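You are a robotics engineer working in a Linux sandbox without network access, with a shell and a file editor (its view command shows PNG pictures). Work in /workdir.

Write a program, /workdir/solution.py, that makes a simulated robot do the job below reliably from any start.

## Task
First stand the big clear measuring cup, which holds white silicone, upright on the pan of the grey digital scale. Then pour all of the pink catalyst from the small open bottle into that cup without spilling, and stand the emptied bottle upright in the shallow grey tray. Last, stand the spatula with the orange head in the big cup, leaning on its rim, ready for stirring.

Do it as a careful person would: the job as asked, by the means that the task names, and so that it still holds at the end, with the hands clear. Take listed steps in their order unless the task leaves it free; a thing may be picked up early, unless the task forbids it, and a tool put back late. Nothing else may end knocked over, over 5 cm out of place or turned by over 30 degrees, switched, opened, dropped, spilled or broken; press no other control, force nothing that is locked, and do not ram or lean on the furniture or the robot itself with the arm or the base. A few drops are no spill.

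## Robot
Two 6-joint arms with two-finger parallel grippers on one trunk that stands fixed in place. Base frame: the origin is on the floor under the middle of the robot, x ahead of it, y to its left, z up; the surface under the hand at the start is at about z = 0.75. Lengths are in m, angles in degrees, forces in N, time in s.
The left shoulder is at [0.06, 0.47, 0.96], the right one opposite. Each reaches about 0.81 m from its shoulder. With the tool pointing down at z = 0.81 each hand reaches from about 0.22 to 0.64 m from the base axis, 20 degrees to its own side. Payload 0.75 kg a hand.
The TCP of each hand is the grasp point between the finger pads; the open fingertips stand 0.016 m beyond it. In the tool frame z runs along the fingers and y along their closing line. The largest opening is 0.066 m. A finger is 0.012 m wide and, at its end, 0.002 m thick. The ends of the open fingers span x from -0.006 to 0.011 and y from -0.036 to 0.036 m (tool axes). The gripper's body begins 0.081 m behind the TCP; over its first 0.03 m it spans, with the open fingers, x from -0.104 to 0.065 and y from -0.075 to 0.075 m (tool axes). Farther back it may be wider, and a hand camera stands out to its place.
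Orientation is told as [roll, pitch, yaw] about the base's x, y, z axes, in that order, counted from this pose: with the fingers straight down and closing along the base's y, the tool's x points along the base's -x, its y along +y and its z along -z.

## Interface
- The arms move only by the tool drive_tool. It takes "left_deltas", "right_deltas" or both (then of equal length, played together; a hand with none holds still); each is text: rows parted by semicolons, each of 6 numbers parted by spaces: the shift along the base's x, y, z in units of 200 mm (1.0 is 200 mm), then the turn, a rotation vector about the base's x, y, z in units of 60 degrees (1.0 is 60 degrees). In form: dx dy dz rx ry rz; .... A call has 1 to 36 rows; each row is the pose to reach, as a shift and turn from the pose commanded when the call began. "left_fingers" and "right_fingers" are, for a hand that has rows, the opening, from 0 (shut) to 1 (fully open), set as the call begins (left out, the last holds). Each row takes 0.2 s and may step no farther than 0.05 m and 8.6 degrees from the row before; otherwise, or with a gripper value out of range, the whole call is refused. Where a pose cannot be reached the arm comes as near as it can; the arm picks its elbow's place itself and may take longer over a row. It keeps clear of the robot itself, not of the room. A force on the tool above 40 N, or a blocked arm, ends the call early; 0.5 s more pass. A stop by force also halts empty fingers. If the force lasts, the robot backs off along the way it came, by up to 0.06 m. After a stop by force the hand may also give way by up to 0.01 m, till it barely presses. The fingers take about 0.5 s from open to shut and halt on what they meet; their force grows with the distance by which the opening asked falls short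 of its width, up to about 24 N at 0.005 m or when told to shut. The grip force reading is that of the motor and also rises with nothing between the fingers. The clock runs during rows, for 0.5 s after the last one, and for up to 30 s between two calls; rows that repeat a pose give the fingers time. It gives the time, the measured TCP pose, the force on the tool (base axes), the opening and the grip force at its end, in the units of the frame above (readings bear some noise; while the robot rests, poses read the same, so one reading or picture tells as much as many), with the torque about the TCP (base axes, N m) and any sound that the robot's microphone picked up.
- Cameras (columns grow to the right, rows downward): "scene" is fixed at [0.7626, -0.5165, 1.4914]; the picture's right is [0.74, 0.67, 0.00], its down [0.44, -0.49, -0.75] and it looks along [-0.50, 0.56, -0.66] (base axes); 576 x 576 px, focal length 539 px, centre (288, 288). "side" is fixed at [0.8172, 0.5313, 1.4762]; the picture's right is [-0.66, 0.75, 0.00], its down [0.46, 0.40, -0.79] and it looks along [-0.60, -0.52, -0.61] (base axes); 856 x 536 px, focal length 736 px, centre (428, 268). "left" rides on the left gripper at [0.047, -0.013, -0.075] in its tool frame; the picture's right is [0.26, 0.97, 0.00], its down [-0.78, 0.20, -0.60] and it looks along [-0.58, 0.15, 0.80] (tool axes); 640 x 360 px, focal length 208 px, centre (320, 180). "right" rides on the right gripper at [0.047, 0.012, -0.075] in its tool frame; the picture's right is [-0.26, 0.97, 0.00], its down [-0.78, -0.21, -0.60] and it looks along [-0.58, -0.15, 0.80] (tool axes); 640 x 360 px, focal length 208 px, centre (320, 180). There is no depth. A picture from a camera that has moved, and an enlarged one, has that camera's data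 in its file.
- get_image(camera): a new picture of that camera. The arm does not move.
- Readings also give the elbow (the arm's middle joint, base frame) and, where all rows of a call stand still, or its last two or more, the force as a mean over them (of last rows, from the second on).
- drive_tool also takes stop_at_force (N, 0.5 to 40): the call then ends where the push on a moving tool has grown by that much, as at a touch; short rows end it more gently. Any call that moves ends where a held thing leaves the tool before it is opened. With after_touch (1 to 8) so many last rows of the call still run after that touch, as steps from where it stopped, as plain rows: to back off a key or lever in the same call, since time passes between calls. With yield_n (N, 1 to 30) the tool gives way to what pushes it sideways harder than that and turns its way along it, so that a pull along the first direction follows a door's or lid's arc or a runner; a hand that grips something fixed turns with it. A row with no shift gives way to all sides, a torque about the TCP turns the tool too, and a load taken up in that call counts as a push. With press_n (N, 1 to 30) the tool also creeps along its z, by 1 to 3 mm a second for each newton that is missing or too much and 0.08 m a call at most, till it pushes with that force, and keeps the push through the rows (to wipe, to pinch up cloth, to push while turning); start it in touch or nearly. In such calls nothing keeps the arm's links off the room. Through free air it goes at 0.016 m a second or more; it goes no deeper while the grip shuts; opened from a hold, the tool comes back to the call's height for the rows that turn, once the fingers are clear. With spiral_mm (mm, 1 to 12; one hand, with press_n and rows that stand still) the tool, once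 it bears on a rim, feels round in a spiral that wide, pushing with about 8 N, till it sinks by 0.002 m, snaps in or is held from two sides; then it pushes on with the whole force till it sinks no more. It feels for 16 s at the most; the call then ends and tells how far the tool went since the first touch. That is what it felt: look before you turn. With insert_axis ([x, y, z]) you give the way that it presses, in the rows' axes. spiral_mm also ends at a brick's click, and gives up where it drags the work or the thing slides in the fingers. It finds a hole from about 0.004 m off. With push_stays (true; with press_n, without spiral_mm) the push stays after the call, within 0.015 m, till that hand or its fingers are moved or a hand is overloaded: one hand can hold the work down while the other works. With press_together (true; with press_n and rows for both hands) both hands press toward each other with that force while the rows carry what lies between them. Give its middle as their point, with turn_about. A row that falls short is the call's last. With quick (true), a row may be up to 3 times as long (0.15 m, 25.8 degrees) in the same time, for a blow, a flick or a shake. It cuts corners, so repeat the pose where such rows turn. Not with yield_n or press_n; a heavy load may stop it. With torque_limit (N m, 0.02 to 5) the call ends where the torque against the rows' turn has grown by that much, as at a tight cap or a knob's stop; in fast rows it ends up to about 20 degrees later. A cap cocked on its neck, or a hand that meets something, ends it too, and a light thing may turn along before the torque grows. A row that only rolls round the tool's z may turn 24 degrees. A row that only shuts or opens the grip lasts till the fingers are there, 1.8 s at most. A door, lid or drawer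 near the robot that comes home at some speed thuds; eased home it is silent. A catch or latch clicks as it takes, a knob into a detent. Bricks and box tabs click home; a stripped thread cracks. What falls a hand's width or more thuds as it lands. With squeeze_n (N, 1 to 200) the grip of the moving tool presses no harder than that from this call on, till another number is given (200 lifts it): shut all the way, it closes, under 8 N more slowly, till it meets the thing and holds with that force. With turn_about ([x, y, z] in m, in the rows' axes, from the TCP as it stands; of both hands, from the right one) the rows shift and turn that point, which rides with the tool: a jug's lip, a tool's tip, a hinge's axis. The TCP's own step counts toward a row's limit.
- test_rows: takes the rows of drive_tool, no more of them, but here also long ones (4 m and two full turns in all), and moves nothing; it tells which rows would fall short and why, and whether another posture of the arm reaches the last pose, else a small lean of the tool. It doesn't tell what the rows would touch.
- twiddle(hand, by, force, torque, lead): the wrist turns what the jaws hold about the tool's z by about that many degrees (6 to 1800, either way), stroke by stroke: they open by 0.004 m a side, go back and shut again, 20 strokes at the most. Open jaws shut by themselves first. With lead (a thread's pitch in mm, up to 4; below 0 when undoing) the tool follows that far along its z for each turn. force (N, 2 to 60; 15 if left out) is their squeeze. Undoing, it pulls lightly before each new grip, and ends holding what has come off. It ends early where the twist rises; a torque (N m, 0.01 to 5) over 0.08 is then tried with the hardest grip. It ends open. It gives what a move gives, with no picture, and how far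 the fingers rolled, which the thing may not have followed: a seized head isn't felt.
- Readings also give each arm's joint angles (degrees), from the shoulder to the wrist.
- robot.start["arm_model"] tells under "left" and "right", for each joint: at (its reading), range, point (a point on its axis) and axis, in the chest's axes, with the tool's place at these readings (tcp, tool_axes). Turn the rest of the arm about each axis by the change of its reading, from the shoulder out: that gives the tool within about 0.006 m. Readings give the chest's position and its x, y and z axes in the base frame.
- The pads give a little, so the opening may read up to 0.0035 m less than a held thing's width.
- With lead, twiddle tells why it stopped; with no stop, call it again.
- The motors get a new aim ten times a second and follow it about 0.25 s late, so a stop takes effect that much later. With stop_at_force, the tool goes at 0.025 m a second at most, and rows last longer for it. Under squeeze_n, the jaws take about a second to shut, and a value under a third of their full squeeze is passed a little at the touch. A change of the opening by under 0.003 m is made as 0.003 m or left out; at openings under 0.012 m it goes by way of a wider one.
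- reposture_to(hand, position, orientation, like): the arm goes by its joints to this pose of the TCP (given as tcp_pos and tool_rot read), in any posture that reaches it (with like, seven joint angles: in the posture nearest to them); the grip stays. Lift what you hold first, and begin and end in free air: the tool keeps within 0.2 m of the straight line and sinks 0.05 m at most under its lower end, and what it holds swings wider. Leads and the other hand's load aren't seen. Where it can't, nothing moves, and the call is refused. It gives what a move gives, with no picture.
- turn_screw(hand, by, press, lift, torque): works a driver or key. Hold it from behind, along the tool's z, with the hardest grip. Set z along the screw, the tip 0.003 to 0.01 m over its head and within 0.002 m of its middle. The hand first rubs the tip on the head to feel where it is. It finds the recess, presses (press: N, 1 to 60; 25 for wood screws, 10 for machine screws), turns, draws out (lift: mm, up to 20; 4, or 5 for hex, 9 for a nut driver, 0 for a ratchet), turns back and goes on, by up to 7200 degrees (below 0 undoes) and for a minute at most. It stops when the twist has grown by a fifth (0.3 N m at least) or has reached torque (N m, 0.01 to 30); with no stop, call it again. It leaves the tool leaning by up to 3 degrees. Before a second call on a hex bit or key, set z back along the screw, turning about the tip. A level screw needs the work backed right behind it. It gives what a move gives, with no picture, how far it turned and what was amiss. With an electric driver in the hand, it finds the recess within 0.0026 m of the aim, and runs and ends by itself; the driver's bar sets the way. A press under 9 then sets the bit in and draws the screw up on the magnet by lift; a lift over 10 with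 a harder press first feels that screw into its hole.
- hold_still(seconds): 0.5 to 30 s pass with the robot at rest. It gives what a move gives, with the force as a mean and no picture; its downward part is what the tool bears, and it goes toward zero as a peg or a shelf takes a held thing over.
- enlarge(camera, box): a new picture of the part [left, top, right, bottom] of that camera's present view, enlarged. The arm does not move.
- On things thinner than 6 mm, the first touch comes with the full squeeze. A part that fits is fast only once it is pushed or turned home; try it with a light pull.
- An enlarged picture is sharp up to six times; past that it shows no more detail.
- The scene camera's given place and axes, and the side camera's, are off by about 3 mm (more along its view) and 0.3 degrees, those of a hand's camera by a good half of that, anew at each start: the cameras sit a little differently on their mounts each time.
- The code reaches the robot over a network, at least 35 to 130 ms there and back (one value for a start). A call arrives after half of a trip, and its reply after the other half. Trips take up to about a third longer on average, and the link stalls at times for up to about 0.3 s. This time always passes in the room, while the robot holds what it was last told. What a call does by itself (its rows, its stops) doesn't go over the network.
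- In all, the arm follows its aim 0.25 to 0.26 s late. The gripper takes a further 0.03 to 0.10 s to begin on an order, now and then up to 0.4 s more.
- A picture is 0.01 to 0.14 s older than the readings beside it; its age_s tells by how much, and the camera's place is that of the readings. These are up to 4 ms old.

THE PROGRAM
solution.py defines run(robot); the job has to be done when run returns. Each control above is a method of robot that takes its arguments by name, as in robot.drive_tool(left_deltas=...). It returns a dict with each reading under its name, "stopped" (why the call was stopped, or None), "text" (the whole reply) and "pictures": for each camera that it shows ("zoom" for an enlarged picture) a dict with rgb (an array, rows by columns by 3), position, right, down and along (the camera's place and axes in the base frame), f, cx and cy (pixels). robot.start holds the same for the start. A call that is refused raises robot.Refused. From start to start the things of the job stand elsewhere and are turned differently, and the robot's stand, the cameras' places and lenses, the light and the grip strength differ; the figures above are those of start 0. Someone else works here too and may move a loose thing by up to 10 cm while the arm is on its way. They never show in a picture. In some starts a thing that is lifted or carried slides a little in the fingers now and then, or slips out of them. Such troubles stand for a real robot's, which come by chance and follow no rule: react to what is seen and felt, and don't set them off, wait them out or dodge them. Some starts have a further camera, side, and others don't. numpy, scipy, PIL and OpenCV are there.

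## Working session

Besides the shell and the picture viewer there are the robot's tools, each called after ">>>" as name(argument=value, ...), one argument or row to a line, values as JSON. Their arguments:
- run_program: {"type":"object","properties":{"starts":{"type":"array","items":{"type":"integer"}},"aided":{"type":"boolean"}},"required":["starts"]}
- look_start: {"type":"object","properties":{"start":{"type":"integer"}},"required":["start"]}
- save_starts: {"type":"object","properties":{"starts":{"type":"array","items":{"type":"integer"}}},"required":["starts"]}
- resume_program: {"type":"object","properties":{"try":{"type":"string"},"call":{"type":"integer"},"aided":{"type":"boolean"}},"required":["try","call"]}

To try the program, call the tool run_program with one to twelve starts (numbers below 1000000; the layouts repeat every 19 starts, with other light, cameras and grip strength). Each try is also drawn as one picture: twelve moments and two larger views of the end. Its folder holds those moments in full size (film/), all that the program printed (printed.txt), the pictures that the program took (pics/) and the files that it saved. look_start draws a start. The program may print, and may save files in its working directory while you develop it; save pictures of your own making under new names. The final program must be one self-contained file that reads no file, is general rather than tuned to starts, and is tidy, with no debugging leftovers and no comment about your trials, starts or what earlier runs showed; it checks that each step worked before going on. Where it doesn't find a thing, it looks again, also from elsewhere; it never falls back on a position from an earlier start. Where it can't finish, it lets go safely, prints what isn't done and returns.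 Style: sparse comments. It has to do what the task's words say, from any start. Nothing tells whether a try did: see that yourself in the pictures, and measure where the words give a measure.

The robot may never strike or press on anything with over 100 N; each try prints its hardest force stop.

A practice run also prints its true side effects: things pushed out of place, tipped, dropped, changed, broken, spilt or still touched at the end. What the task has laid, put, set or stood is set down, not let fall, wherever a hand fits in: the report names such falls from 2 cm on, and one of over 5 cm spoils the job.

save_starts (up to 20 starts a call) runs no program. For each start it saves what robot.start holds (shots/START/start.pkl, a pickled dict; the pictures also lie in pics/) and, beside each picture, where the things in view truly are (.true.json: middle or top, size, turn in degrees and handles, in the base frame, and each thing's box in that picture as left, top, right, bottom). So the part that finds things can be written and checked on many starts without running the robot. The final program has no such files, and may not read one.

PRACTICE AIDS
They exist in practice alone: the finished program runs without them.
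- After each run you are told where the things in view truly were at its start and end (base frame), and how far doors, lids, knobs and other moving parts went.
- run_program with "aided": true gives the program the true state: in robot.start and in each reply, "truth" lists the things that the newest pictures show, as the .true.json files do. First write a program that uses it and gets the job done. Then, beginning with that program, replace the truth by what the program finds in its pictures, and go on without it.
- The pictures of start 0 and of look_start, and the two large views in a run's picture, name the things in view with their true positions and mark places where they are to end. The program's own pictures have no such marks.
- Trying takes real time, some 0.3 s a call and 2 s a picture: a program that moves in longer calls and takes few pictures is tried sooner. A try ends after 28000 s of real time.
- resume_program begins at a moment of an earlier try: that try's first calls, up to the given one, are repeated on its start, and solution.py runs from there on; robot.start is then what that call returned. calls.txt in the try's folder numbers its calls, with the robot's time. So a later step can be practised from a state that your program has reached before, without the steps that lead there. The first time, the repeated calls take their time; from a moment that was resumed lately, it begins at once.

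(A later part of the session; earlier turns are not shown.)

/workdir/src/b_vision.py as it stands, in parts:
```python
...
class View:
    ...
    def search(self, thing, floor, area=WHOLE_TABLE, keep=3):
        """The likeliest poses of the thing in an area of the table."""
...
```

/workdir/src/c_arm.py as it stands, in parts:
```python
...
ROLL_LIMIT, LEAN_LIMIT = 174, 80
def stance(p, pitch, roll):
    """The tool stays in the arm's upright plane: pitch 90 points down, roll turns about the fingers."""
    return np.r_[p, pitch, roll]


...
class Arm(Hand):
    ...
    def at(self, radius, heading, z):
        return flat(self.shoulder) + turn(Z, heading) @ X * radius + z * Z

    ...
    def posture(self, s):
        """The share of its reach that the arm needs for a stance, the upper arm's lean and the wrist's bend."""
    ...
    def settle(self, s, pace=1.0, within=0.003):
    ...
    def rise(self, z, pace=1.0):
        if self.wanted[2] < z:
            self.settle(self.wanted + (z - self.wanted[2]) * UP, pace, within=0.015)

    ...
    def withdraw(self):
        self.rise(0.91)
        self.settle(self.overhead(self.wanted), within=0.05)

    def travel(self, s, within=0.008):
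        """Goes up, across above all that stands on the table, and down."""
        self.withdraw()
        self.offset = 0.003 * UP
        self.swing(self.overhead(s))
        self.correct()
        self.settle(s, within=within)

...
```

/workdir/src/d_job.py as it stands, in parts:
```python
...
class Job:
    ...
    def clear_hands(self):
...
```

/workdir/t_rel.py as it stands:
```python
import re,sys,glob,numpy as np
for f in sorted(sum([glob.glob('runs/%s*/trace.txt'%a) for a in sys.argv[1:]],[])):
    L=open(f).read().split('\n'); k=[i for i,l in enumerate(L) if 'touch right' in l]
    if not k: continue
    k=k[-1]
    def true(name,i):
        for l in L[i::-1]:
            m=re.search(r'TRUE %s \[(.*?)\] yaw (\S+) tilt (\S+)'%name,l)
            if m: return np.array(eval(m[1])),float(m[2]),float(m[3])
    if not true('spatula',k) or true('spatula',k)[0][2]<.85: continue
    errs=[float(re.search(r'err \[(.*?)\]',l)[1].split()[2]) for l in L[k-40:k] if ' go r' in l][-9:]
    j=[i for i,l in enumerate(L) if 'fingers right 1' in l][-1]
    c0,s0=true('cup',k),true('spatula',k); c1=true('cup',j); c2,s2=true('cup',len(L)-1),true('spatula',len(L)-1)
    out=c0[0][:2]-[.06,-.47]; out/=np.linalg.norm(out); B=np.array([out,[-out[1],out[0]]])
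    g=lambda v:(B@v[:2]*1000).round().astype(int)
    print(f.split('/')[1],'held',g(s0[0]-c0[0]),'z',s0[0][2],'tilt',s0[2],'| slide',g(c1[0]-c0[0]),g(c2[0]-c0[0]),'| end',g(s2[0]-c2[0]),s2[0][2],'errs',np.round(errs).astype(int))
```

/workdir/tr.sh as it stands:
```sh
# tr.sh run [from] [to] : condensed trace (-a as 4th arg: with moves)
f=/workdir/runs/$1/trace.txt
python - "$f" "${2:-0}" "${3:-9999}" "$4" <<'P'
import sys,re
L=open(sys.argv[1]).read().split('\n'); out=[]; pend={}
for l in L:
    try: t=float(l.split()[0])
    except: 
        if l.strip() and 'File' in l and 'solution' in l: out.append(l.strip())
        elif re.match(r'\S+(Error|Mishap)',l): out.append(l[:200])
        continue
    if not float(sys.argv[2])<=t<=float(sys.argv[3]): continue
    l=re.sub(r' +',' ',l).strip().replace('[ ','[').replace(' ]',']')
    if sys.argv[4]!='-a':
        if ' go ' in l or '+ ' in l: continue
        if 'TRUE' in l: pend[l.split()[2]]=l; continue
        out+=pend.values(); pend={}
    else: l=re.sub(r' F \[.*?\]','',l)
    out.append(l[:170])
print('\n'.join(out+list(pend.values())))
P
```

>>> run_program(
  starts=[95,102,103,104,105,106,107,108],
  aided=true,
)

```text
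start 95: the program ran to its end; ended at 330 s after 238 calls; force stops 0; side effects: none; picture: runs/040_start95/film.png
truly, at the start (base frame, m): big measuring cup middle [0.358, 0.287, 0.811], turned -55.0 degrees; scale pan top [0.392, 0.1, 0.775], turned -88.0 degrees; catalyst bottle middle [0.46, -0.197, 0.804], turned -126.0 degrees; drying tray middle [0.29, -0.08, 0.761], turned -90.0 degrees; mixing spatula middle [0.366, -0.273, 0.754], turned 175.0 degrees; scale power key middle [0.301, 0.147, 0.772], slid to -0.0 (shut 0.0, open 0.002); scale tare key middle [0.301, 0.053, 0.772], slid to -0.0 (shut 0.0, open 0.002); digital scale middle [0.37, 0.1, 0.762], turned -90.0 degrees; silicone can cap middle [0.61, -0.236, 0.92], turned -82.0 degrees
truly, at the end (base frame, m): big measuring cup middle [0.396, 0.095, 0.836], turned -62.0 degrees; scale pan top [0.392, 0.1, 0.775], turned -88.0 degrees; catalyst bottle middle [0.29, -0.075, 0.808], turned -101.0 degrees; drying tray middle [0.291, -0.078, 0.761], turned -90.0 degrees; mixing spatula middle [0.418, 0.109, 0.874], turned -148.0 degrees; hot glue stick middle [0.28, -0.575, 0.755], turned -15.0 degrees; hot glue stick middle [0.27, -0.605, 0.755], turned -2.0 degrees; used stick with cured rubber on it middle [0.4, -0.6, 0.751], turned -78.0 degrees; silicone can cap middle [0.61, -0.236, 0.92], turned -82.0 degrees; small measuring cup middle [0.58, -0.425, 0.788], turned -70.0 degrees; scale power key middle [0.301, 0.147, 0.772], slid to -0.0 (shut 0.0, open 0.002); can of silicone middle [0.615, -0.268, 0.843], turned -82.0 degrees; glue gun trigger middle [0.31, -0.747, 0.766], turned to -0.0 degrees (shut 0.0, open 20.0)
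truly, parts that move: scale power key slides from 0 (shut) to 2 (open) mm: -0 at the start, -0 to -0 on the way, -0 at the end; scale tare key slides from 0 (shut) to 2 (open) mm: -0 at the start, -0 to -0 on the way, -0 at the end; glue gun trigger turns from 0 (shut) to 20 (open) degrees: -0 at the start, -0 to -0 on the way, -0 at the end
t 329.6 real 996 pics 72 done 4 []

start 102: the program ran to its end; ended at 314 s after 232 calls; force stops 0; side effects: none; picture: runs/040_start102/film.png
truly, at the start (base frame, m): big measuring cup middle [0.404, 0.28, 0.811], turned -14.0 degrees; scale pan top [0.392, 0.1, 0.775], turned -88.0 degrees; catalyst bottle middle [0.495, -0.13, 0.804], turned -125.0 degrees; drying tray middle [0.335, -0.109, 0.761], turned -42.0 degrees; mixing spatula middle [0.433, -0.356, 0.754], turned -115.0 degrees; scale power key middle [0.301, 0.147, 0.772], slid to -0.0 (shut 0.0, open 0.002); scale tare key middle [0.301, 0.053, 0.772], slid to -0.0 (shut 0.0, open 0.002); digital scale middle [0.37, 0.1, 0.762], turned -90.0 degrees; silicone can cap middle [0.61, -0.236, 0.92], turned -82.0 degrees
truly, at the end (base frame, m): big measuring cup middle [0.392, 0.09, 0.836], turned -25.0 degrees; scale pan top [0.392, 0.1, 0.775], turned -88.0 degrees; catalyst bottle middle [0.339, -0.106, 0.808], turned -110.0 degrees; drying tray middle [0.337, -0.107, 0.761], turned -41.0 degrees; mixing spatula middle [0.389, 0.116, 0.874], turned -84.0 degrees; hot glue stick middle [0.28, -0.575, 0.755], turned -15.0 degrees; hot glue stick middle [0.27, -0.605, 0.755], turned -2.0 degrees; used stick with cured rubber on it middle [0.4, -0.6, 0.751], turned -78.0 degrees; silicone can cap middle [0.61, -0.236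, 0.92], turned -82.0 degrees; small measuring cup middle [0.58, -0.425, 0.788], turned -70.0 degrees; scale power key middle [0.301, 0.147, 0.772], slid to -0.0 (shut 0.0, open 0.002); can of silicone middle [0.615, -0.268, 0.843], turned -82.0 degrees; glue gun trigger middle [0.31, -0.747, 0.766], turned to -0.0 degrees (shut 0.0, open 20.0)
truly, parts that move: scale power key slides from 0 (shut) to 2 (open) mm: -0 at the start, -0 to -0 on the way, -0 at the end; scale tare key slides from 0 (shut) to 2 (open) mm: -0 at the start, -0 to -0 on the way, -0 at the end; glue gun trigger turns from 0 (shut) to 20 (open) degrees: -0 at the start, -0 to -0 on the way, -0 at the end; degasser pump key slides from 0 (shut) to 2 (open) mm: -0 at the start, -0 to -0 on the way, -0 at the end
t 313.7 real 973 pics 74 done 4 []

start 103: the program ran to its end; ended at 334 s after 232 calls; force stops 0; side effects: none; picture: runs/040_start103/film.png
truly, at the start (base frame, m): big measuring cup middle [0.486, 0.244, 0.811], turned 167.0 degrees; scale pan top [0.392, 0.05, 0.775], turned -88.0 degrees; catalyst bottle middle [0.544, -0.073, 0.804], turned -124.0 degrees; drying tray middle [0.409, -0.137, 0.761], turned 101.0 degrees; mixing spatula middle [0.281, -0.357, 0.754], turned -55.0 degrees; scale power key middle [0.301, 0.097, 0.772], slid to -0.0 (shut 0.0, open 0.002); scale tare key middle [0.301, 0.003, 0.772], slid to -0.0 (shut 0.0, open 0.002); digital scale middle [0.37, 0.05, 0.762], turned -90.0 degrees; silicone can cap middle [0.61, -0.286, 0.92], turned -82.0 degrees
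truly, at the end (base frame, m): big measuring cup middle [0.397, 0.042, 0.836], turned 153.0 degrees; scale pan top [0.392, 0.05, 0.775], turned -88.0 degrees; catalyst bottle middle [0.417, -0.138, 0.808], turned -119.0 degrees; drying tray middle [0.411, -0.136, 0.761], turned 101.0 degrees; mixing spatula middle [0.4, 0.068, 0.875], turned -94.0 degrees; silicone can cap middle [0.61, -0.286, 0.92], turned -82.0 degrees; hot glue stick middle [0.28, -0.625, 0.755], turned -15.0 degrees; hot glue stick middle [0.27, -0.655, 0.755], turned -2.0 degrees; used stick with cured rubber on it middle [0.4, -0.65, 0.751], turned -78.0 degrees; small measuring cup middle [0.58, -0.475, 0.788], turned -70.0 degrees; can of silicone middle [0.615, -0.318, 0.843], turned -82.0 degrees; microfibre cloth middle [0.565, 0.568, 0.761], its own corners [[0.489, 0.651, 0.753], [0.486, 0.641, 0.759], [0.473, 0.636, 0.762], [0.495, 0.652, 0.77]], 27% lying open; notebook middle [0.315, 0.735, 0.756], turned 7.0 degrees
truly, parts that move: scale power key slides from 0 (shut) to 2 (open) mm: -0 at the start, -0 to -0 on the way, -0 at the end; scale tare key slides from 0 (shut) to 2 (open) mm: -0 at the start, -0 to -0 on the way, -0 at the end
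t 333.1 real 1010 pics 67 done 4 []

start 104: the program ran to its end; ended at 320 s after 232 calls; force stops 0; side effects: none; picture: runs/040_start104/film.png
truly, at the start (base frame, m): big measuring cup middle [0.302, 0.36, 0.811], turned -105.0 degrees; scale pan top [0.392, 0.15, 0.775], turned -88.0 degrees; catalyst bottle middle [0.506, 0.091, 0.804], turned 121.0 degrees; drying tray middle [0.365, -0.024, 0.761], turned -9.0 degrees; mixing spatula middle [0.353, -0.187, 0.754], turned -171.0 degrees; scale power key middle [0.301, 0.197, 0.772], slid to -0.0 (shut 0.0, open 0.002); digital scale middle [0.37, 0.15, 0.762], turned -90.0 degrees; hot glue stick middle [0.28, -0.525, 0.755], turned -15.0 degrees; scale tare key middle [0.301, 0.103, 0.772], slid to -0.0 (shut 0.0, open 0.002); hot glue stick middle [0.27, -0.555, 0.755], turned -2.0 degrees; used stick with cured rubber on it middle [0.4, -0.55, 0.751], turned -78.0 degrees
truly, at the end (base frame, m): big measuring cup middle [0.393, 0.14, 0.836], turned -124.0 degrees; scale pan top [0.392, 0.15, 0.775], turned -88.0 degrees; catalyst bottle middle [0.363, -0.029, 0.808], turned 125.0 degrees; drying tray middle [0.366, -0.022, 0.761], turned -9.0 degrees; mixing spatula middle [0.414, 0.155, 0.874], turned -145.0 degrees; hot glue stick middle [0.28, -0.525, 0.755], turned -15.0 degrees; hot glue stick middle [0.27, -0.555, 0.755], turned -2.0 degrees; used stick with cured rubber on it middle [0.4, -0.55, 0.751], turned -78.0 degrees; scale power key middle [0.301, 0.197, 0.772], slid to -0.0 (shut 0.0, open 0.002); small measuring cup middle [0.58, -0.375, 0.788], turned -70.0 degrees; glue gun trigger middle [0.31, -0.697, 0.766], turned to -0.0 degrees (shut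 0.0, open 20.0); silicone can cap middle [0.61, -0.186, 0.92], turned -82.0 degrees; cordless glue gun middle [0.303, -0.705, 0.766], turned -70.0 degrees; digital scale middle [0.37, 0.15, 0.762], turned -90.0 degrees; can of silicone middle [0.615, -0.218, 0.843], turned -82.0 degrees; scale tare key middle [0.301, 0.103, 0.772], slid to -0.0 (shut 0.0, open 0.002)
truly, parts that move: scale power key slides from 0 (shut) to 2 (open) mm: -0 at the start, -0 to -0 on the way, -0 at the end; scale tare key slides from 0 (shut) to 2 (open) mm: -0 at the start, -0 to -0 on the way, -0 at the end; glue gun trigger turns from 0 (shut) to 20 (open) degrees: -0 at the start, -0 to -0 on the way, -0 at the end
t 319.7 real 962 pics 67 done 4 []

start 105: the program ran to its end; ended at 316 s after 233 calls; force stops 0; side effects: none; picture: runs/040_start105/film.png
truly, at the start (base frame, m): big measuring cup middle [0.322, 0.272, 0.811], turned 116.0 degrees; scale pan top [0.392, 0.1, 0.775], turned -88.0 degrees; catalyst bottle middle [0.425, -0.048, 0.804], turned 73.0 degrees; drying tray middle [0.373, -0.161, 0.761], turned -11.0 degrees; mixing spatula middle [0.445, -0.326, 0.754], turned -172.0 degrees; scale tare key middle [0.301, 0.053, 0.772], slid to -0.0 (shut 0.0, open 0.002); scale power key middle [0.301, 0.147, 0.772], slid to -0.0 (shut 0.0, open 0.002); digital scale middle [0.37, 0.1, 0.762], turned -90.0 degrees; silicone can cap middle [0.61, -0.236, 0.92], turned -82.0 degrees
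truly, at the end (base frame, m): big measuring cup middle [0.392, 0.092, 0.836], turned 103.0 degrees; scale pan top [0.392, 0.1, 0.775], turned -88.0 degrees; catalyst bottle middle [0.379, -0.157, 0.808], turned 67.0 degrees; drying tray middle [0.374, -0.16, 0.761], turned -11.0 degrees; mixing spatula middle [0.415, 0.104, 0.874], turned -154.0 degrees; hot glue stick middle [0.28, -0.575, 0.755], turned -15.0 degrees; hot glue stick middle [0.27, -0.605, 0.755], turned -2.0 degrees; used stick with cured rubber on it middle [0.4, -0.6, 0.751], turned -78.0 degrees; silicone can cap middle [0.61, -0.236, 0.92], turned -82.0 degrees; small measuring cup middle [0.58, -0.425, 0.788], turned -70.0 degrees; scale power key middle [0.301, 0.147, 0.772], slid to -0.0 (shut 0.0, open 0.002); can of silicone middle [0.615, -0.268, 0.843], turned -82.0 degrees; glue gun trigger middle [0.31, -0.747, 0.766], turned to -0.0 degrees (shut 0.0, open 20.0)
truly, parts that move: scale tare key slides from 0 (shut) to 2 (open) mm: -0 at the start, -0 to -0 on the way, -0 at the end; scale power key slides from 0 (shut) to 2 (open) mm: -0 at the start, -0 to -0 on the way, -0 at the end; glue gun trigger turns from 0 (shut) to 20 (open) degrees: -0 at the start, -0 to -0 on the way, -0 at the end
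t 315.2 real 950 pics 70 done 4 []

start 106: the program ran to its end; ended at 336 s after 248 calls; force stops 0; side effects: none; picture: runs/040_start106/film.png
truly, at the start (base frame, m): big measuring cup middle [0.516, 0.272, 0.811], turned -69.0 degrees; scale pan top [0.392, 0.1, 0.775], turned -88.0 degrees; catalyst bottle middle [0.501, -0.09, 0.804], turned 34.0 degrees; drying tray middle [0.301, -0.087, 0.761], turned 87.0 degrees; mixing spatula middle [0.296, -0.307, 0.754], turned 77.0 degrees; scale power key middle [0.301, 0.147, 0.772], slid to -0.0 (shut 0.0, open 0.002); scale tare key middle [0.301, 0.053, 0.772], slid to -0.0 (shut 0.0, open 0.002); digital scale middle [0.37, 0.1, 0.762], turned -90.0 degrees; silicone can cap middle [0.61, -0.236, 0.92], turned -82.0 degrees
truly, at the end (base frame, m): big measuring cup middle [0.397, 0.094, 0.836], turned -83.0 degrees; scale pan top [0.392, 0.1, 0.775], turned -88.0 degrees; catalyst bottle middle [0.303, -0.083, 0.808], turned 52.0 degrees; drying tray middle [0.302, -0.086, 0.761], turned 87.0 degrees; mixing spatula middle [0.418, 0.109, 0.874], turned -145.0 degrees; hot glue stick middle [0.28, -0.575, 0.755], turned -15.0 degrees; hot glue stick middle [0.27, -0.605, 0.755], turned -2.0 degrees; used stick with cured rubber on it middle [0.4, -0.6, 0.751], turned -78.0 degrees; silicone can cap middle [0.61, -0.236, 0.92], turned -82.0 degrees; small measuring cup middle [0.58, -0.425, 0.788], turned -70.0 degrees; scale power key middle [0.301, 0.147, 0.772], slid to -0.0 (shut 0.0, open 0.002); can of silicone middle [0.615, -0.268, 0.843], turned -82.0 degrees; glue gun trigger middle [0.31, -0.747, 0.766], turned to -0.0 degrees (shut 0.0, open 20.0)
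truly, parts that move: scale power key slides from 0 (shut) to 2 (open) mm: -0 at the start, -0 to -0 on the way, -0 at the end; scale tare key slides from 0 (shut) to 2 (open) mm: -0 at the start, -0 to -0 on the way, -0 at the end; glue gun trigger turns from 0 (shut) to 20 (open) degrees: -0 at the start, -0 to -0 on the way, -0 at the end
t 335.4 real 980 pics 72 done 4 []

start 107: the program ran to its end; ended at 443 s after 324 calls; force stops 1, the hardest at 40 N; side effects: none; picture: runs/040_start107/film.png
truly, at the start (base frame, m): big measuring cup middle [0.374, 0.285, 0.811], turned -124.0 degrees; scale pan top [0.492, 0.1, 0.775], turned -88.0 degrees; catalyst bottle middle [0.534, -0.045, 0.804], turned -112.0 degrees; drying tray middle [0.381, -0.092, 0.761], turned -177.0 degrees; mixing spatula middle [0.532, -0.301, 0.754], turned -127.0 degrees; scale tare key middle [0.401, 0.053, 0.772], slid to -0.0 (shut 0.0, open 0.002); scale power key middle [0.401, 0.147, 0.772], slid to -0.0 (shut 0.0, open 0.002); digital scale middle [0.47, 0.1, 0.762], turned -90.0 degrees
truly, at the end (base frame, m): big measuring cup middle [0.494, 0.098, 0.836], turned -127.0 degrees; scale pan top [0.492, 0.1, 0.775], turned -88.0 degrees; catalyst bottle middle [0.384, -0.085, 0.808], turned -109.0 degrees; drying tray middle [0.382, -0.09, 0.761], turned -177.0 degrees; mixing spatula middle [0.497, 0.124, 0.874], turned -93.0 degrees; hot glue stick middle [0.38, -0.575, 0.755], turned -15.0 degrees; hot glue stick middle [0.37, -0.605, 0.755], turned -2.0 degrees; used stick with cured rubber on it middle [0.5, -0.6, 0.751], turned -78.0 degrees; scale power key middle [0.401, 0.147, 0.772], slid to -0.0 (shut 0.0, open 0.002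)
truly, parts that move: scale tare key slides from 0 (shut) to 2 (open) mm: -0 at the start, -0 to -0 on the way, -0 at the end; scale power key slides from 0 (shut) to 2 (open) mm: -0 at the start, -0 to -0 on the way, -0 at the end
t 442.3 real 1133 pics 91 done 4 ['285.1 MISHAP stopped in row 6 (right hand): the held thing l', '327.2 MISHAP stopped in row 3 (right hand): the force on the']

start 108: the program ran to its end; ended at 340 s after 245 calls; force stops 0; side effects: none; picture: runs/040_start108/film.png
truly, at the start (base frame, m): big measuring cup middle [0.497, 0.342, 0.811], turned 44.0 degrees; scale pan top [0.442, 0.1, 0.775], turned -88.0 degrees; catalyst bottle middle [0.542, -0.132, 0.804], turned -103.0 degrees; drying tray middle [0.322, -0.083, 0.761], turned 15.0 degrees; mixing spatula middle [0.393, -0.338, 0.754], turned -36.0 degrees; scale power key middle [0.351, 0.147, 0.772], slid to -0.0 (shut 0.0, open 0.002); scale tare key middle [0.351, 0.053, 0.772], slid to -0.0 (shut 0.0, open 0.002); digital scale middle [0.42, 0.1, 0.762], turned -90.0 degrees
truly, at the end (base frame, m): big measuring cup middle [0.444, 0.096, 0.836], turned 21.0 degrees; scale pan top [0.442, 0.1, 0.775], turned -88.0 degrees; catalyst bottle middle [0.32, -0.078, 0.808], turned -82.0 degrees; drying tray middle [0.323, -0.081, 0.761], turned 15.0 degrees; mixing spatula middle [0.446, 0.122, 0.874], turned -95.0 degrees; hot glue stick middle [0.33, -0.575, 0.755], turned -15.0 degrees; hot glue stick middle [0.32, -0.605, 0.755], turned -2.0 degrees; used stick with cured rubber on it middle [0.45, -0.6, 0.751], turned -78.0 degrees; scale power key middle [0.351, 0.147, 0.772], slid to -0.0 (shut 0.0, open 0.002); silicone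 can cap middle [0.66, -0.236, 0.92], turned -82.0 degrees; small measuring cup middle [0.63, -0.425, 0.788], turned -70.0 degrees
truly, parts that move: scale power key slides from 0 (shut) to 2 (open) mm: -0 at the start, -0 to -0 on the way, -0 at the end; scale tare key slides from 0 (shut) to 2 (open) mm: -0 at the start, -0 to -0 on the way, -0 at the end
t 339.7 real 1033 pics 75 done 4 []
```

```bash
cd /workdir && python t_rel.py 040 039; sh tr.sh 040_start107 255 345 -a | cut -c1-220
```

```text
040_start102 held [15 14] z 0.884 tilt 70.0 | slide [0 0] [0 0] | end [21 16] 0.874 errs [ 0  2  4  4  5  6  8 10  5]
040_start103 held [12 11] z 0.885 tilt 70.0 | slide [0 0] [0 0] | end [23 10] 0.875 errs [1 1 1 2 2 3 6 7 2]
040_start104 held [ 21 -15] z 0.884 tilt 70.0 | slide [0 0] [0 0] | end [ 23 -11] 0.874 errs [ 0 -1  1  1  1  3  5  7  1]
040_start105 held [ 19 -14] z 0.884 tilt 71.0 | slide [0 0] [0 0] | end [ 23 -15] 0.874 errs [1 0 2 2 2 3 5 7 2]
040_start106 held [ 15 -17] z 0.884 tilt 69.0 | slide [0 0] [0 0] | end [ 24 -10] 0.874 errs [ 2  3  3  4  4  6  8 10  4]
040_start107 held [19 12] z 0.897 tilt 69.0 | slide [0 0] [0 0] | end [22 13] 0.874 errs [0 0 0 0 0 1 4 6 0]
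040_start108 held [18 15] z 0.884 tilt 70.0 | slide [0 0] [0 0] | end [23 13] 0.874 errs [ 4  6  3  4  4  6  8 10  4]
040_start95 held [ 18 -18] z 0.883 tilt 69.0 | slide [0 0] [0 0] | end [ 23 -13] 0.874 errs [ 2  4  4  3  4  6  8 10  4]
259.0 go r [0.482 -0.287 1.06 90. 149.955] err [0. 0.7 -3.2] off [0. 0. 3. 0. 0.] w 0.0399 q [23 21 0 62 0 98 150] #185
261.6 go r [0.565 -0.251 0.896 90. 149.955] err [-4.3 -0.4 -2.7] off [-0. -1. 6. -0. 1.] w 0.0399 q [23 44 0 54 0 83 151] #186
261.6 fit 62 right spatula 1.91 seen 1.00 [0.533 -0.298 0.746] up [-0.5 -1.1] yaw -127
261.6 learn right [0.7 0.1 -0.2 -1.3 -0. -0.8] [-0.1 1.7 0.5 2.4 1.7 -0.4]
261.6 fit 62 right spatula 1.91 seen 1.00 [0.532 -0.296 0.748] up [-0.2 -0.4] yaw -127
261.6 sight spatula [0.532 -0.296 0.748]
263.8 go r [0.565 -0.252 0.819 90. 150.235] err [-2. 4.3 3.9] off [-0. -1. 6. -0. 1.] w 0.0399 q [23 48 0 60 0 72 151] #188
263.8 fit 63 right spatula 1.89 seen 1.00 [0.532 -0.297 0.748] up [-0.1 -0.1] yaw -127
263.8 sight spatula [0.532 -0.297 0.748]
265.2 go r [0.565 -0.254 0.804 90. 150.194] err [-1.6 4.8 4.2] off [-0. -1. 6. -0. 1.] w 0.0399 q [23 50 0 61 0 70 151] #190
266.2 go r [0.565 -0.254 0.804 90. 150.194] err [-0.5 0.2 0.7] off [2. -6. 2. -0. 2.] w 0.0399 q [23 50 0 61 0 69 152] #191
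267.5 go r [0.565 -0.254 0.784 90. 150.194] err [-0.1 0.1 0.7] off [2. -6. 2. -0. 2.] w 0.0399 q [23 51 0 62 0 67 152] #192
268.5 go r [0.565 -0.254 0.776 90. 150.194] err [-1.1 -1.1 -1.8] off [2. -6. 1. -0. 2.] w 0.0399 q [23 52 0 62 0 66 152] #193
269.5 go r [0.565 -0.254 0.774 90. 150.194] err [-1. -1. -1.3] off [2. -6. 1. -0. 2.] w 0.0399 q [23 52 0 62 0 66 152] #194
270.6 go r [0.565 -0.254 0.772 90. 150.194] err [-1.2 -1.1 -0.8] off [2. -6. 1. -0. 2.] w 0.0399 q [23 53 0 62 0 66 152] #195
271.6 go r [0.565 -0.254 0.77 90. 150.194] err [-1. -1. -1.] off [2. -6. 1. -0. 2.] w 0.0399 q [23 53 0 62 0 65 152] #196
272.6 go r [0.565 -0.254 0.768 90. 150.194] err [-0.6 -1. 0.] off [2. -6. 1. -0. 2.] w 0.0403 q [23 53 0 62 0 65 152] #197
273.9 go r [0.565 -0.254 0.766 90. 150.194] err [-0.5 -1.1 1.9] off [2. -6. 1. -0. 2.] w 0.0403 q [23 53 0 62 0 65 152] #198
274.9 go r [0.565 -0.254 0.764 90. 150.194] err [-0.4 -1.1 3.9] off [2. -6. 1. -0. 2.] w 0.0403 q [23 53 0 62 0 65 152] #199
275.9 go r [0.565 -0.254 0.762 90. 150.194] err [-0.3 -1.1 5.9] off [2. -6. 1. -0. 2.] w 0.0406 q [23 53 0 62 0 65 152] #200
277.0 go r [0.565 -0.254 0.772 90. 150.194] err [-0.4 -1.1 -4.] off [2. -6. 1. -0. 2.] w 0.0403 q [23 53 0 62 0 65 152] #201
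277.0 touch right 3.9
277.0 fit 64 right spatula 1.83 seen 0.96 [0.532 -0.297 0.747] up [0.1 0.2] yaw -127
277.0 sight spatula [0.532 -0.297 0.747]
278.9 fingers right 0 0.0135
278.9 fit 65 right spatula 2.07 seen 0.57 [-0.061 -0. 0.022] up [-1.8 -0.6] yaw 180
278.9 held spatula [-6.1 -0.1 1.7] turn [-0.6 1.8 -0.]
280.8 TRUE spatula [0.524, -0.304, 0.757] yaw -128.0 tilt 2
280.8 go r [0.565 -0.254 0.796 90. 150.194] err [-8.3 -4.4 -26.8] off [2. -6. 1. -0. 2.] w 0.0135 q [23 53 0 62 0 68 153] #205
282.3 TRUE spatula [0.532, -0.302, 0.779] yaw -126.0 tilt 0
282.3 go r [0.565 -0.254 0.796 90. 150.194] err [-1.3 -1.2 -3.] off [10. -1. 28. -3. 1.] w 0.0132 q [23 51 0 61 0 69 152] #206
282.3 fit 66 right spatula 2.15 seen 0.62 [-0.059 0. 0.022] up [-1.7 -1.2] yaw 180
285.1 TRUE spatula [0.554, -0.274, 0.754] yaw -115.0 tilt 0
285.1 !! drive_tool stopped in row 6 (right hand): the held thing left the tool; the commanded pose is now the measured one {}
285.1 MISHAP stopped in row 6 (right hand): the held thing left the tool; the commanded pose is now the measured one
286.8 fingers right 0.6 0.0399
287.8 go r [0.571 -0.251 0.91 90.542 151.527] err [0.5 -0.1 -2.4] off [0. -4. -1. 0. 0.] w 0.0399 q [23 46 0 48 0 87 151] #210
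290.2 go r [0.481 -0.29 1.06 90.542 151.527] err [8.2 2.3 -6.1] off [0. -4. -1. 0. 0.] w 0.0399 q [23 23 0 60 0 98 151] #211
293.0 go r [0.296 -0.428 1.08 90. 0.] err [2.9 2.1 -0.5] off [0. 0. 3. 0. 0.] w 0.0399 q [10 -21 0 108 0 94 0] #212
294.4 fingers right 0.6 0.0399
294.4 fit 69 scene+ spatula 1.85 seen 1.00 [0.552 -0.262 0.75] up [0. 0.] yaw -116
294.4 fit 70 side+ spatula 1.92 seen 1.00 [0.557 -0.275 0.75] up [0. 0.] yaw -115
294.4 find spatula [0.554 -0.269 0.75]
300.7 go r [0.474 -0.269 1.06 90. 140.709] err [-0.8 0.7 -1.8] off [0. 0. 3. 0. 0.] w 0.0399 q [26 21 0 61 0 98 140] #218
303.1 go r [0.578 -0.219 0.896 90. 140.709] err [-2.7 1.6 -1.9] off [1. -1. 5. -1. 1.] w 0.0399 q [26 52 0 39 0 89 142] #219
303.1 fit 71 right spatula 1.91 seen 1.00 [0.553 -0.27 0.748] up [-0.1 -0.3] yaw -115
303.1 learn right [0.8 0. -0.2 -1.3 0. -0.8] [0.3 1.9 0.5 2.5 1.8 -0.6]
303.1 fit 71 right spatula 1.92 seen 1.00 [0.554 -0.27 0.749] up [-0.1 -0.3] yaw -115
303.1 sight spatula [0.554 -0.27 0.749]
305.2 go r [0.577 -0.22 0.82 90. 140.711] err [-1.3 3.7 3.5] off [1. -1. 5. -1. 1.] w 0.0399 q [26 54 0 48 0 77 142] #221
305.2 fit 72 right spatula 1.89 seen 1.00 [0.554 -0.27 0.748] up [-0.1 -0.2] yaw -115
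305.2 sight spatula [0.554 -0.27 0.748]
306.8 go r [0.577 -0.22 0.804 90. 140.79] err [-1.6 4.2 3.2] off [1. -1. 5. -1. 1.] w 0.0399 q [26 56 0 48 0 76 142] #223
307.9 go r [0.577 -0.22 0.804 90. 140.79] err [0.2 0.8 -0.3] off [2. -5. 2. -0. 2.] w 0.0399 q [25 56 0 49 0 75 142] #224
309.1 go r [0.577 -0.22 0.784 90. 140.79] err [0.7 0.6 -0.4] off [2. -5. 2. -0. 2.] w 0.0399 q [25 58 0 49 0 73 142] #225
310.2 go r [0.577 -0.22 0.776 90. 140.79] err [0.1 0.2 -0.7] off [2. -5. 2. -0. 2.] w 0.0399 q [25 58 0 49 0 72 142] #226
311.2 go r [0.577 -0.22 0.774 90. 140.79] err [0.1 0.1 -0.2] off [2. -5. 2. -0. 2.] w 0.0399 q [25 58 0 50 0 72 142] #227
312.3 go r [0.577 -0.22 0.772 90. 140.79] err [0.3 0.1 -0.1] off [2. -5. 2. -0. 2.] w 0.0399 q [25 59 0 50 0 72 142] #228
313.3 go r [0.577 -0.22 0.77 90. 140.79] err [-0.3 -0.2 -0.2] off [2. -5. 2. -0. 2.] w 0.0399 q [25 59 0 50 0 71 142] #229
314.3 go r [0.577 -0.22 0.768 90. 140.79] err [-0.9 -0.7 -0.1] off [2. -5. 2. -0. 2.] w 0.0399 q [25 59 0 50 0 71 142] #230
315.4 go r [0.577 -0.22 0.766 90. 140.79] err [-0.8 -0.8 1.8] off [2. -5. 2. -0. 2.] w 0.0403 q [25 59 0 50 0 71 142] #231
316.4 go r [0.577 -0.22 0.764 90. 140.79] err [-0.5 -0.8 3.8] off [2. -5. 2. -0. 2.] w 0.0406 q [25 59 0 50 0 71 142] #232
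317.4 go r [0.577 -0.22 0.762 90. 140.79] err [-0.5 -0.9 5.8] off [2. -5. 2. -0. 2.] w 0.0406 q [25 59 0 50 0 71 142] #233
318.4 go r [0.577 -0.22 0.771 90. 140.79] err [-0.9 -0.9 -2.9] off [2. -5. 2. -0. 2.] w 0.0403 q [25 59 0 50 0 71 143] #234
318.4 touch right 4.0
318.4 fit 73 right spatula 1.83 seen 1.00 [0.554 -0.27 0.748] up [-0. -0.1] yaw -115
318.4 sight spatula [0.554 -0.27 0.748]
320.5 fingers right 0 0.0135
320.5 fit 74 right spatula 2.15 seen 0.67 [-0.06 0. 0.022] up [-1.7 -0.7] yaw -180
320.5 held spatula [-5.4 0. 1.6] turn [-0.7 1.7 0.1]
322.4 TRUE spatula [0.546, -0.278, 0.757] yaw -115.0 tilt 1
322.4 go r [0.577 -0.22 0.796 90. 140.79] err [-8.3 -4.1 -26.5] off [2. -5. 2. -0. 2.] w 0.0132 q [25 59 0 50 0 74 143] #238
323.8 TRUE spatula [0.555, -0.274, 0.776] yaw -115.0 tilt 0
323.8 go r [0.577 -0.22 0.796 90. 140.79] err [0.7 -0.1 -5.6] off [11. -1. 28. -3. 1.] w 0.0132 q [25 58 0 47 0 75 142] #239
323.8 fit 75 right spatula 2.16 seen 0.67 [-0.059 -0. 0.022] up [-2.1 -1.3] yaw -180
326.1 TRUE spatula [0.562, -0.27, 0.897] yaw -116.0 tilt 2
326.1 go r [0.577 -0.22 0.91 90. 140.79] err [6.5 2.8 2.3] off [11. -1. 28. -3. 1.] w 0.0132 q [25 54 0 31 0 94 142] #241
327.2 TRUE spatula [0.558, -0.272, 0.906] yaw -116.0 tilt 2
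327.2 !! drive_tool stopped in row 3 (right hand): the force on the tool passed its limit at 40 N (the readings are from after the stop); the commanded pose is now the me
327.2 MISHAP stopped in row 3 (right hand): the force on the tool passed its limit at 40 N (the readings are from after the stop); the commanded pose is now the measured 
329.5 TRUE spatula [0.559, -0.272, 0.808] yaw -114.0 tilt 1
329.5 go r [0.579 -0.216 0.82 90.317 140.79] err [1.7 -1.9 3.1] off [1. -5. -1. 0. 0.] w 0.0132 q [25 56 0 45 0 79 141] #243
330.6 TRUE spatula [0.559, -0.271, 0.803] yaw -114.0 tilt 1
330.6 go r [0.579 -0.216 0.82 90.317 140.79] err [0.9 -0.8 -1.8] off [-1. -3. -4. 0. 1.] w 0.0132 q [25 56 0 45 0 78 141] #244
330.6 fit 76 right spatula 2.11 seen 0.70 [-0.06 -0.001 0.022] up [-2.5 -1.7] yaw -180
332.5 TRUE spatula [0.556, -0.27, 0.775] yaw -114.0 tilt 0
332.5 go r [0.58 -0.216 0.792 90.668 140.79] err [-2.4 -0.8 -3.7] off [-1. -3. -4. 0. 1.] w 0.0132 q [26 59 0 45 0 77 141] #246
333.5 TRUE spatula [0.556, -0.27, 0.769] yaw -114.0 tilt 0
333.5 go r [0.58 -0.216 0.784 90.668 140.79] err [-2. -0.4 -1.4] off [-1. -3. -4. 0. 1.] w 0.0132 q [26 60 0 45 0 76 141] #247
334.6 TRUE spatula [0.558, -0.269, 0.768] yaw -114.0 tilt 0
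334.6 go r [0.58 -0.216 0.782 90.668 140.79] err [-0.8 0.5 -0.] off [-1. -3. -4. 0. 1.] w 0.0132 q [26 60 0 45 0 76 142] #248
335.6 TRUE spatula [0.558, -0.269, 0.766] yaw -114.0 tilt 0
335.6 go r [0.58 -0.216 0.78 90.668 140.79] err [-0.7 0.7 0.2] off [-1. -3. -4. 0. 1.] w 0.0132 q [26 60 0 45 0 76 142] #249
336.6 TRUE spatula [0.558, -0.269, 0.763] yaw -114.0 tilt 0
336.6 go r [0.58 -0.216 0.778 90.668 140.79] err [-0.8 0.8 -0.5] off [-1. -3. -4. 0. 1.] w 0.0132 q [26 60 0 45 0 75 142] #250
337.6 go r [0.58 -0.216 0.776 90.668 140.79] err [-0.2 1.1 0.3] off [-1. -3. -4. 0. 1.] w 0.0132 q [26 60 0 45 0 75 142] #251
338.7 TRUE spatula [0.558, -0.269, 0.759] yaw -114.0 tilt 0
338.7 go r [0.58 -0.216 0.774 90.668 140.79] err [-0.8 0.8 -1.] off [-1. -3. -4. 0. 1.] w 0.0132 q [26 61 0 46 0 75 142] #252
339.7 go r [0.58 -0.216 0.772 90.668 140.79] err [-0.8 0.9 0.5] off [-1. -3. -4. 0. 1.] w 0.0132 q [26 61 0 46 0 74 142] #253
340.7 TRUE spatula [0.557, -0.269, 0.755] yaw -114.0 tilt 0
340.7 go r [0.58 -0.216 0.77 90.668 140.79] err [-1.6 0.4 -1.4] off [-1. -3. -4. 0. 1.] w 0.0132 q [26 61 0 46 0 74 142] #254
341.8 go r [0.58 -0.216 0.768 90.668 140.79] err [-1.5 0.5 0.2] off [-1. -3. -4. 0. 1.] w 0.0132 q [26 61 0 46 0 74 142] #255
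342.8 go r [0.58 -0.216 0.766 90.668 140.79] err [-0.5 1.4 1.6] off [-1. -3. -4. 0. 1.] w 0.0132 q [26 61 0 46 0 74 142] #256
343.8 go r [0.58 -0.216 0.764 90.668 140.79] err [-0.5 1.4 3.6] off [-1. -3. -4. 0. 1.] w 0.0132 q [26 61 0 46 0 74 142] #257
344.9 go r [0.58 -0.216 0.769 90.668 140.79] err [-0.4 1.4 -1.4] off [-1. -3. -4. 0. 1.] w 0.0132 q [26 61 0 46 0 74 142] #258
344.9 touch right -2.4
```

View /workdir/runs/040_start107/film.png

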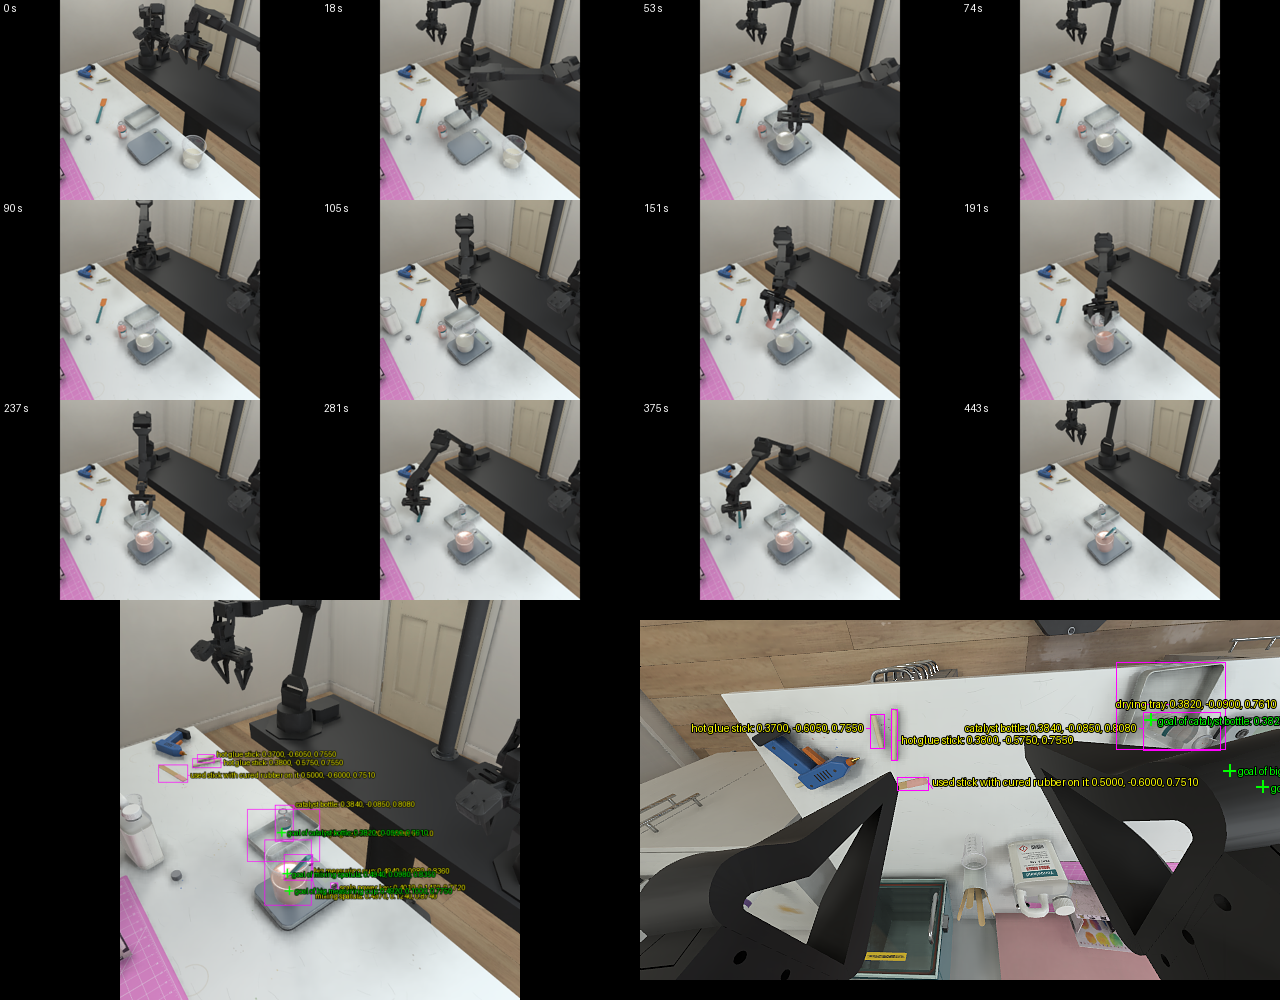

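```bash
cd /workdir && awk '$1>=322 && $1<=331' runs/040_start107/trace.txt | cut -c1-260; echo; awk '$1>=368 && $1<=392' runs/040_start107/trace.txt | grep ' go ' | cut -c1-260; grep -n "" runs/040_start107/calls.txt | sed -n 238,246p | cut -c1-400
```

```text
 322.4       TRUE spatula [0.546, -0.278, 0.757] yaw -115.0 tilt 1
 322.4         go r [  0.577  -0.22    0.796  90.    140.79 ] err [ -8.3  -4.1 -26.5] off [ 2. -5.  2. -0.  2.] F [-8.9, -3.9, -5.2] w 0.0132 q [ 25  59   0  50   0  74 143] #238
 323.8       TRUE spatula [0.555, -0.274, 0.776] yaw -115.0 tilt 0
 323.8         go r [  0.577  -0.22    0.796  90.    140.79 ] err [ 0.7 -0.1 -5.6] off [11. -1. 28. -3.  1.] F [-4.5, -2.3, -8.7] w 0.0132 q [ 25  58   0  47   0  75 142] #239
 323.8     fit 75 right spatula 2.16 seen 0.67 [-0.059 -0.     0.022] up [-2.1 -1.3] yaw -180
 326.1       TRUE spatula [0.562, -0.27, 0.897] yaw -116.0 tilt 2
 326.1         go r [  0.577  -0.22    0.91   90.    140.79 ] err [6.5 2.8 2.3] off [11. -1. 28. -3.  1.] F [8.8, 3.3, -2.2] w 0.0132 q [ 25  54   0  31   0  94 142] #241
 327.2       TRUE spatula [0.558, -0.272, 0.906] yaw -116.0 tilt 2
 327.2   !! drive_tool stopped in row 3 (right hand): the force on the tool passed its limit at 40 N (the readings are from after the stop); the commanded pose is now the measured one {}
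 327.2 MISHAP stopped in row 3 (right hand): the force on the tool passed its limit at 40 N (the readings are from after the stop); the commanded pose is now the measured one
 329.5       TRUE spatula [0.559, -0.272, 0.808] yaw -114.0 tilt 1
 329.5         go r [  0.579  -0.216   0.82   90.317 140.79 ] err [ 1.7 -1.9  3.1] off [ 1. -5. -1.  0.  0.] F [0.0, -1.0, 4.8] w 0.0132 q [ 25  56   0  45   0  79 141] #243
 330.6       TRUE spatula [0.559, -0.271, 0.803] yaw -114.0 tilt 1
 330.6         go r [  0.579  -0.216   0.82   90.317 140.79 ] err [ 0.9 -0.8 -1.8] off [-1. -3. -4.  0.  1.] F [-17.2, -9.2, 1.1] w 0.0132 q [ 25  56   0  45   0  78 141] #244
 330.6     fit 76 right spatula 2.11 seen 0.70 [-0.06  -0.001  0.022] up [-2.5 -1.7] yaw -180

 369.0         go r [  0.58   -0.213   0.805  90.    139.955] err [-1.1  3.2  2.7] off [ 1. -2.  5. -1.  2.] F [7.7, 4.2, 4.8] w 0.0393 q [ 26  57   0  45   0  77 141] #274
 370.1         go r [  0.58   -0.213   0.805  90.    139.955] err [-0.5  0.2 -0.2] off [ 2. -6.  2. -0.  2.] F [7.7, 4.7, 5.6] w 0.0393 q [ 26  57   0  46   0  77 142] #275
 371.3         go r [  0.58   -0.213   0.785  90.    139.955] err [-0.7 -0.   0.4] off [ 2. -6.  2. -0.  2.] F [7.0, 3.7, 4.6] w 0.0393 q [ 26  59   0  47   0  74 142] #276
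 372.3         go r [  0.58   -0.213   0.777  90.    139.955] err [-0.3 -0.4 -0.6] off [ 2. -6.  2. -0.  2.] F [6.9, 3.7, 5.1] w 0.0393 q [ 26  60   0  47   0  73 142] #277
 373.4         go r [  0.58   -0.213   0.775  90.    139.955] err [-1.8 -1.4 -3.8] off [ 2. -6.  2. -0.  2.] F [-19.6, -9.1, 3.6] w 0.0393 q [ 26  60   0  47   0  73 142] #278
 374.4         go r [  0.58   -0.213   0.773  90.    139.955] err [-1.7 -1.9 -4.2] off [ 2. -6.  2. -0.  2.] F [-20.7, -10.8, 3.2] w 0.0393 q [ 26  60   0  47   0  73 142] #279
 375.5         go r [  0.58   -0.213   0.771  90.    139.955] err [-1.6 -1.9 -2.2] off [ 2. -6.  2. -0.  2.] F [-15.2, -6.9, 4.6] w 0.0396 q [ 26  60   0  47   0  73 142] #280
 376.5         go r [  0.58   -0.213   0.769  90.    139.955] err [-1.5 -1.9 -0.2] off [ 2. -6.  2. -0.  2.] F [-15.7, -8.2, 8.1] w 0.0396 q [ 26  60   0  47   0  73 142] #281
 377.5         go r [  0.58   -0.213   0.767  90.    139.955] err [-1.4 -1.9  1.7] off [ 2. -6.  2. -0.  2.] F [-17.5, -8.5, 11.2] w 0.0396 q [ 26  60   0  47   0  73 142] #282
 378.6         go r [  0.58   -0.213   0.776  90.    139.955] err [-1.6 -1.9 -7.1] off [ 2. -6.  2. -0.  2.] F [-19.2, -7.9, 1.8] w 0.0393 q [ 26  60   0  47   0  73 142] #283
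 382.5         go r [  0.58   -0.213   0.796  90.    139.955] err [ -7.2  -4.6 -27. ] off [ 2. -6.  2. -0.  2.] F [2.7, 1.0, -7.1] w 0.0132 q [ 26  60   0  47   0  75 142] #287
 384.0         go r [  0.58   -0.213   0.796  90.    139.955] err [ 0.5 -0.9 -3.6] off [ 9. -1. 29. -3.  1.] F [-0.2, 0.7, -8.3] w 0.0132 q [ 26  60   0  44   0  78 141] #288
 386.5         go r [  0.58   -0.213   0.91   90.    139.955] err [7.3 2.6 6.6] off [ 9. -1. 29. -3.  1.] F [-16.3, -7.4, -7.1] w 0.0132 q [ 26  55   0  29   0  94 141] #290
 388.9         go r [  0.479  -0.263   1.06   88.    139.955] err [15.1  5.1  9.3] off [ 9. -1. 29. -3.  1.] F [21.0, 10.5, 6.5] w 0.0132 q [ 26  24   0  54   0  99 141] #291
 391.4         go r [  0.437  -0.286   1.06   90.    168.   ] err [13.5  5.3 13.1] off [ 9. -1. 29. -3.  1.] F [20.5, 10.0, 8.9] w 0.0132 q [ 26  15   0  68   0  96 169] #292
238:238 322.4 s drive_tool
239:239 323.8 s drive_tool
240:240 323.9 s get_image
241:241 326.1 s drive_tool
242:242 327.2 s drive_tool
243:243 329.5 s drive_tool
244:244 330.6 s drive_tool
245:245 330.7 s get_image
246:246 332.5 s drive_tool
```

```bash
cd /workdir && python - <<'EOF'
import re,glob,numpy as np
rows=[]
for f in glob.glob('runs/0[34]*/trace.txt'):
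    for l in open(f):
        m=re.search(r' go (\w) \[(.*?)\].* F \[(.*?)\] w (\S+) q \[(.*?)\]',l)
        if m:
            F=np.array(eval('['+m[3]+']')); q=np.array(m[5].split(),float); s=np.array(m[2].split(),float)
            rows.append((q[3],np.linalg.norm(F),s[2],f.split('/')[1],l.split()[0],m[1]))
q=np.array([r[0] for r in rows]);F=np.array([r[1] for r in rows])
for lo in range(20,80,4):
    k=(q>=lo)&(q<lo+4)
    if k.any(): print(lo,k.sum(),np.percentile(F[k],[50,90,99,100]).round(1))
for r in sorted(rows)[:25]: print(r)
EOF
```

```text
24 1 [20.3 20.3 20.3 20.3]
28 20 [11.5 27.6 34.1 35.4]
32 4 [31.9 35.5 36.1 36.2]
36 16 [10.4 35.2 36.2 36.3]
40 28 [16.4 32.9 35.1 35.4]
44 52 [13.1 30.6 32.5 32.9]
48 176 [10.1 30.5 35.3 37.4]
52 196 [10.8 30.2 33.5 34. ]
56 183 [14.  27.4 30.8 33.3]
60 377 [10.5 24.9 29.  31.5]
64 348 [12.3 24.8 28.7 30.3]
68 391 [10.5 23.9 27.  28.9]
72 295 [ 8.8 22.1 25.5 27. ]
76 378 [ 9.5 21.1 24.  24.6]
(np.float64(18.0), np.float64(16.138463371709214), np.float64(0.827), '030_start69', '261.3', 'r')
(np.float64(27.0), np.float64(20.267708306564902), np.float64(0.802), '037_start81', '313.1', 'r')
(np.float64(28.0), np.float64(9.256889326334196), np.float64(0.91), '040_start107', '350.1', 'r')
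(np.float64(28.0), np.float64(9.288164511893617), np.float64(0.91), '037_start81', '327.7', 'r')
(np.float64(29.0), np.float64(9.194019795497505), np.float64(0.795), '037_start81', '325.7', 'r')
(np.float64(29.0), np.float64(9.284934033152847), np.float64(1.011), '037_start81', '382.8', 'r')
(np.float64(29.0), np.float64(19.257725722421117), np.float64(0.91), '040_start107', '386.5', 'r')
(np.float64(29.0), np.float64(21.477895613863105), np.float64(0.802), '037_start81', '312.0', 'r')
(np.float64(29.0), np.float64(21.529746863351647), np.float64(0.818), '037_start81', '309.3', 'r')
(np.float64(29.0), np.float64(35.39519741433857), np.float64(0.896), '030_start69', '240.0', 'r')
(np.float64(30.0), np.float64(5.060632371551998), np.float64(0.774), '037_start81', '315.2', 'r')
(np.float64(30.0), np.float64(5.941380311005179), np.float64(0.782), '037_start81', '314.2', 'r')
(np.float64(30.0), np.float64(10.093066927351668), np.float64(0.772), '037_start81', '316.1', 'r')
(np.float64(30.0), np.float64(12.851459061133875), np.float64(0.91), '040_start107', '349.0', 'r')
(np.float64(30.0), np.float64(16.734993277560644), np.float64(0.77), '037_start81', '317.1', 'r')
(np.float64(30.0), np.float64(28.652050537439724), np.float64(0.816), '037_start81', '310.8', 'r')
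(np.float64(31.0), np.float64(6.676076692189808), np.float64(0.795), '037_start81', '324.3', 'r')
(np.float64(31.0), np.float64(6.84178339323893), np.float64(0.772), '037_start81', '320.9', 'r')
(np.float64(31.0), np.float64(9.652460826131335), np.float64(0.91), '040_start107', '326.1', 'r')
(np.float64(31.0), np.float64(13.11525828948862), np.float64(0.764), '037_start81', '319.9', 'r')
(np.float64(31.0), np.float64(19.31657319505714), np.float64(0.766), '037_start81', '319.0', 'r')
(np.float64(31.0), np.float64(27.53670278010786), np.float64(0.768), '037_start81', '318.0', 'r')
(np.float64(32.0), np.float64(9.648315915225828), np.float64(0.91), '039_start99', '394.9', 'r')
(np.float64(32.0), np.float64(33.99926469793134), np.float64(0.896), '037_start81', '305.9', 'r')
(np.float64(34.0), np.float64(29.829683203145155), np.float64(0.821), '037_start81', '307.7', 'r')
```

```bash
cd /workdir && cat > src/e6.py <<'EOF'


def run(robot):
    job = Job(robot); job.clear_hands(); arm = job.right
    print(arm.links)
    for limit in (0.99, 0.975, 0.96):
        def suits(s, limit=limit):
            stretch, lean, bend = arm.posture(s)
            return stretch < np.interp(s[2], [0.8, 0.9], [0.99, limit]) and lean < LEAN_LIMIT and abs(bend) > 3
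        arm.suits = suits
        out = []
        for r in (0.56, 0.575, 0.59, 0.6, 0.575, 0.59):
            try:
                arm.travel(stance(arm.at(r, 27, 0.9), 90, 140))
                arm.settle(stance(arm.at(r, 27, 0.83), 90, 140))
                arm.rise(0.91); q = arm.joints[3]; pitch = arm.wanted[3]
                arm.withdraw()
                out.append((r, round(q), round(pitch)))
            except Mishap as m:
                out.append((r, str(m)[:40], round(arm.joints[3])))
        print(limit, out)
EOF
cat src/a_head.py src/b_vision.py src/c_arm.py src/d_job.py src/e6.py > solution.py
```

```text
(no output)
```

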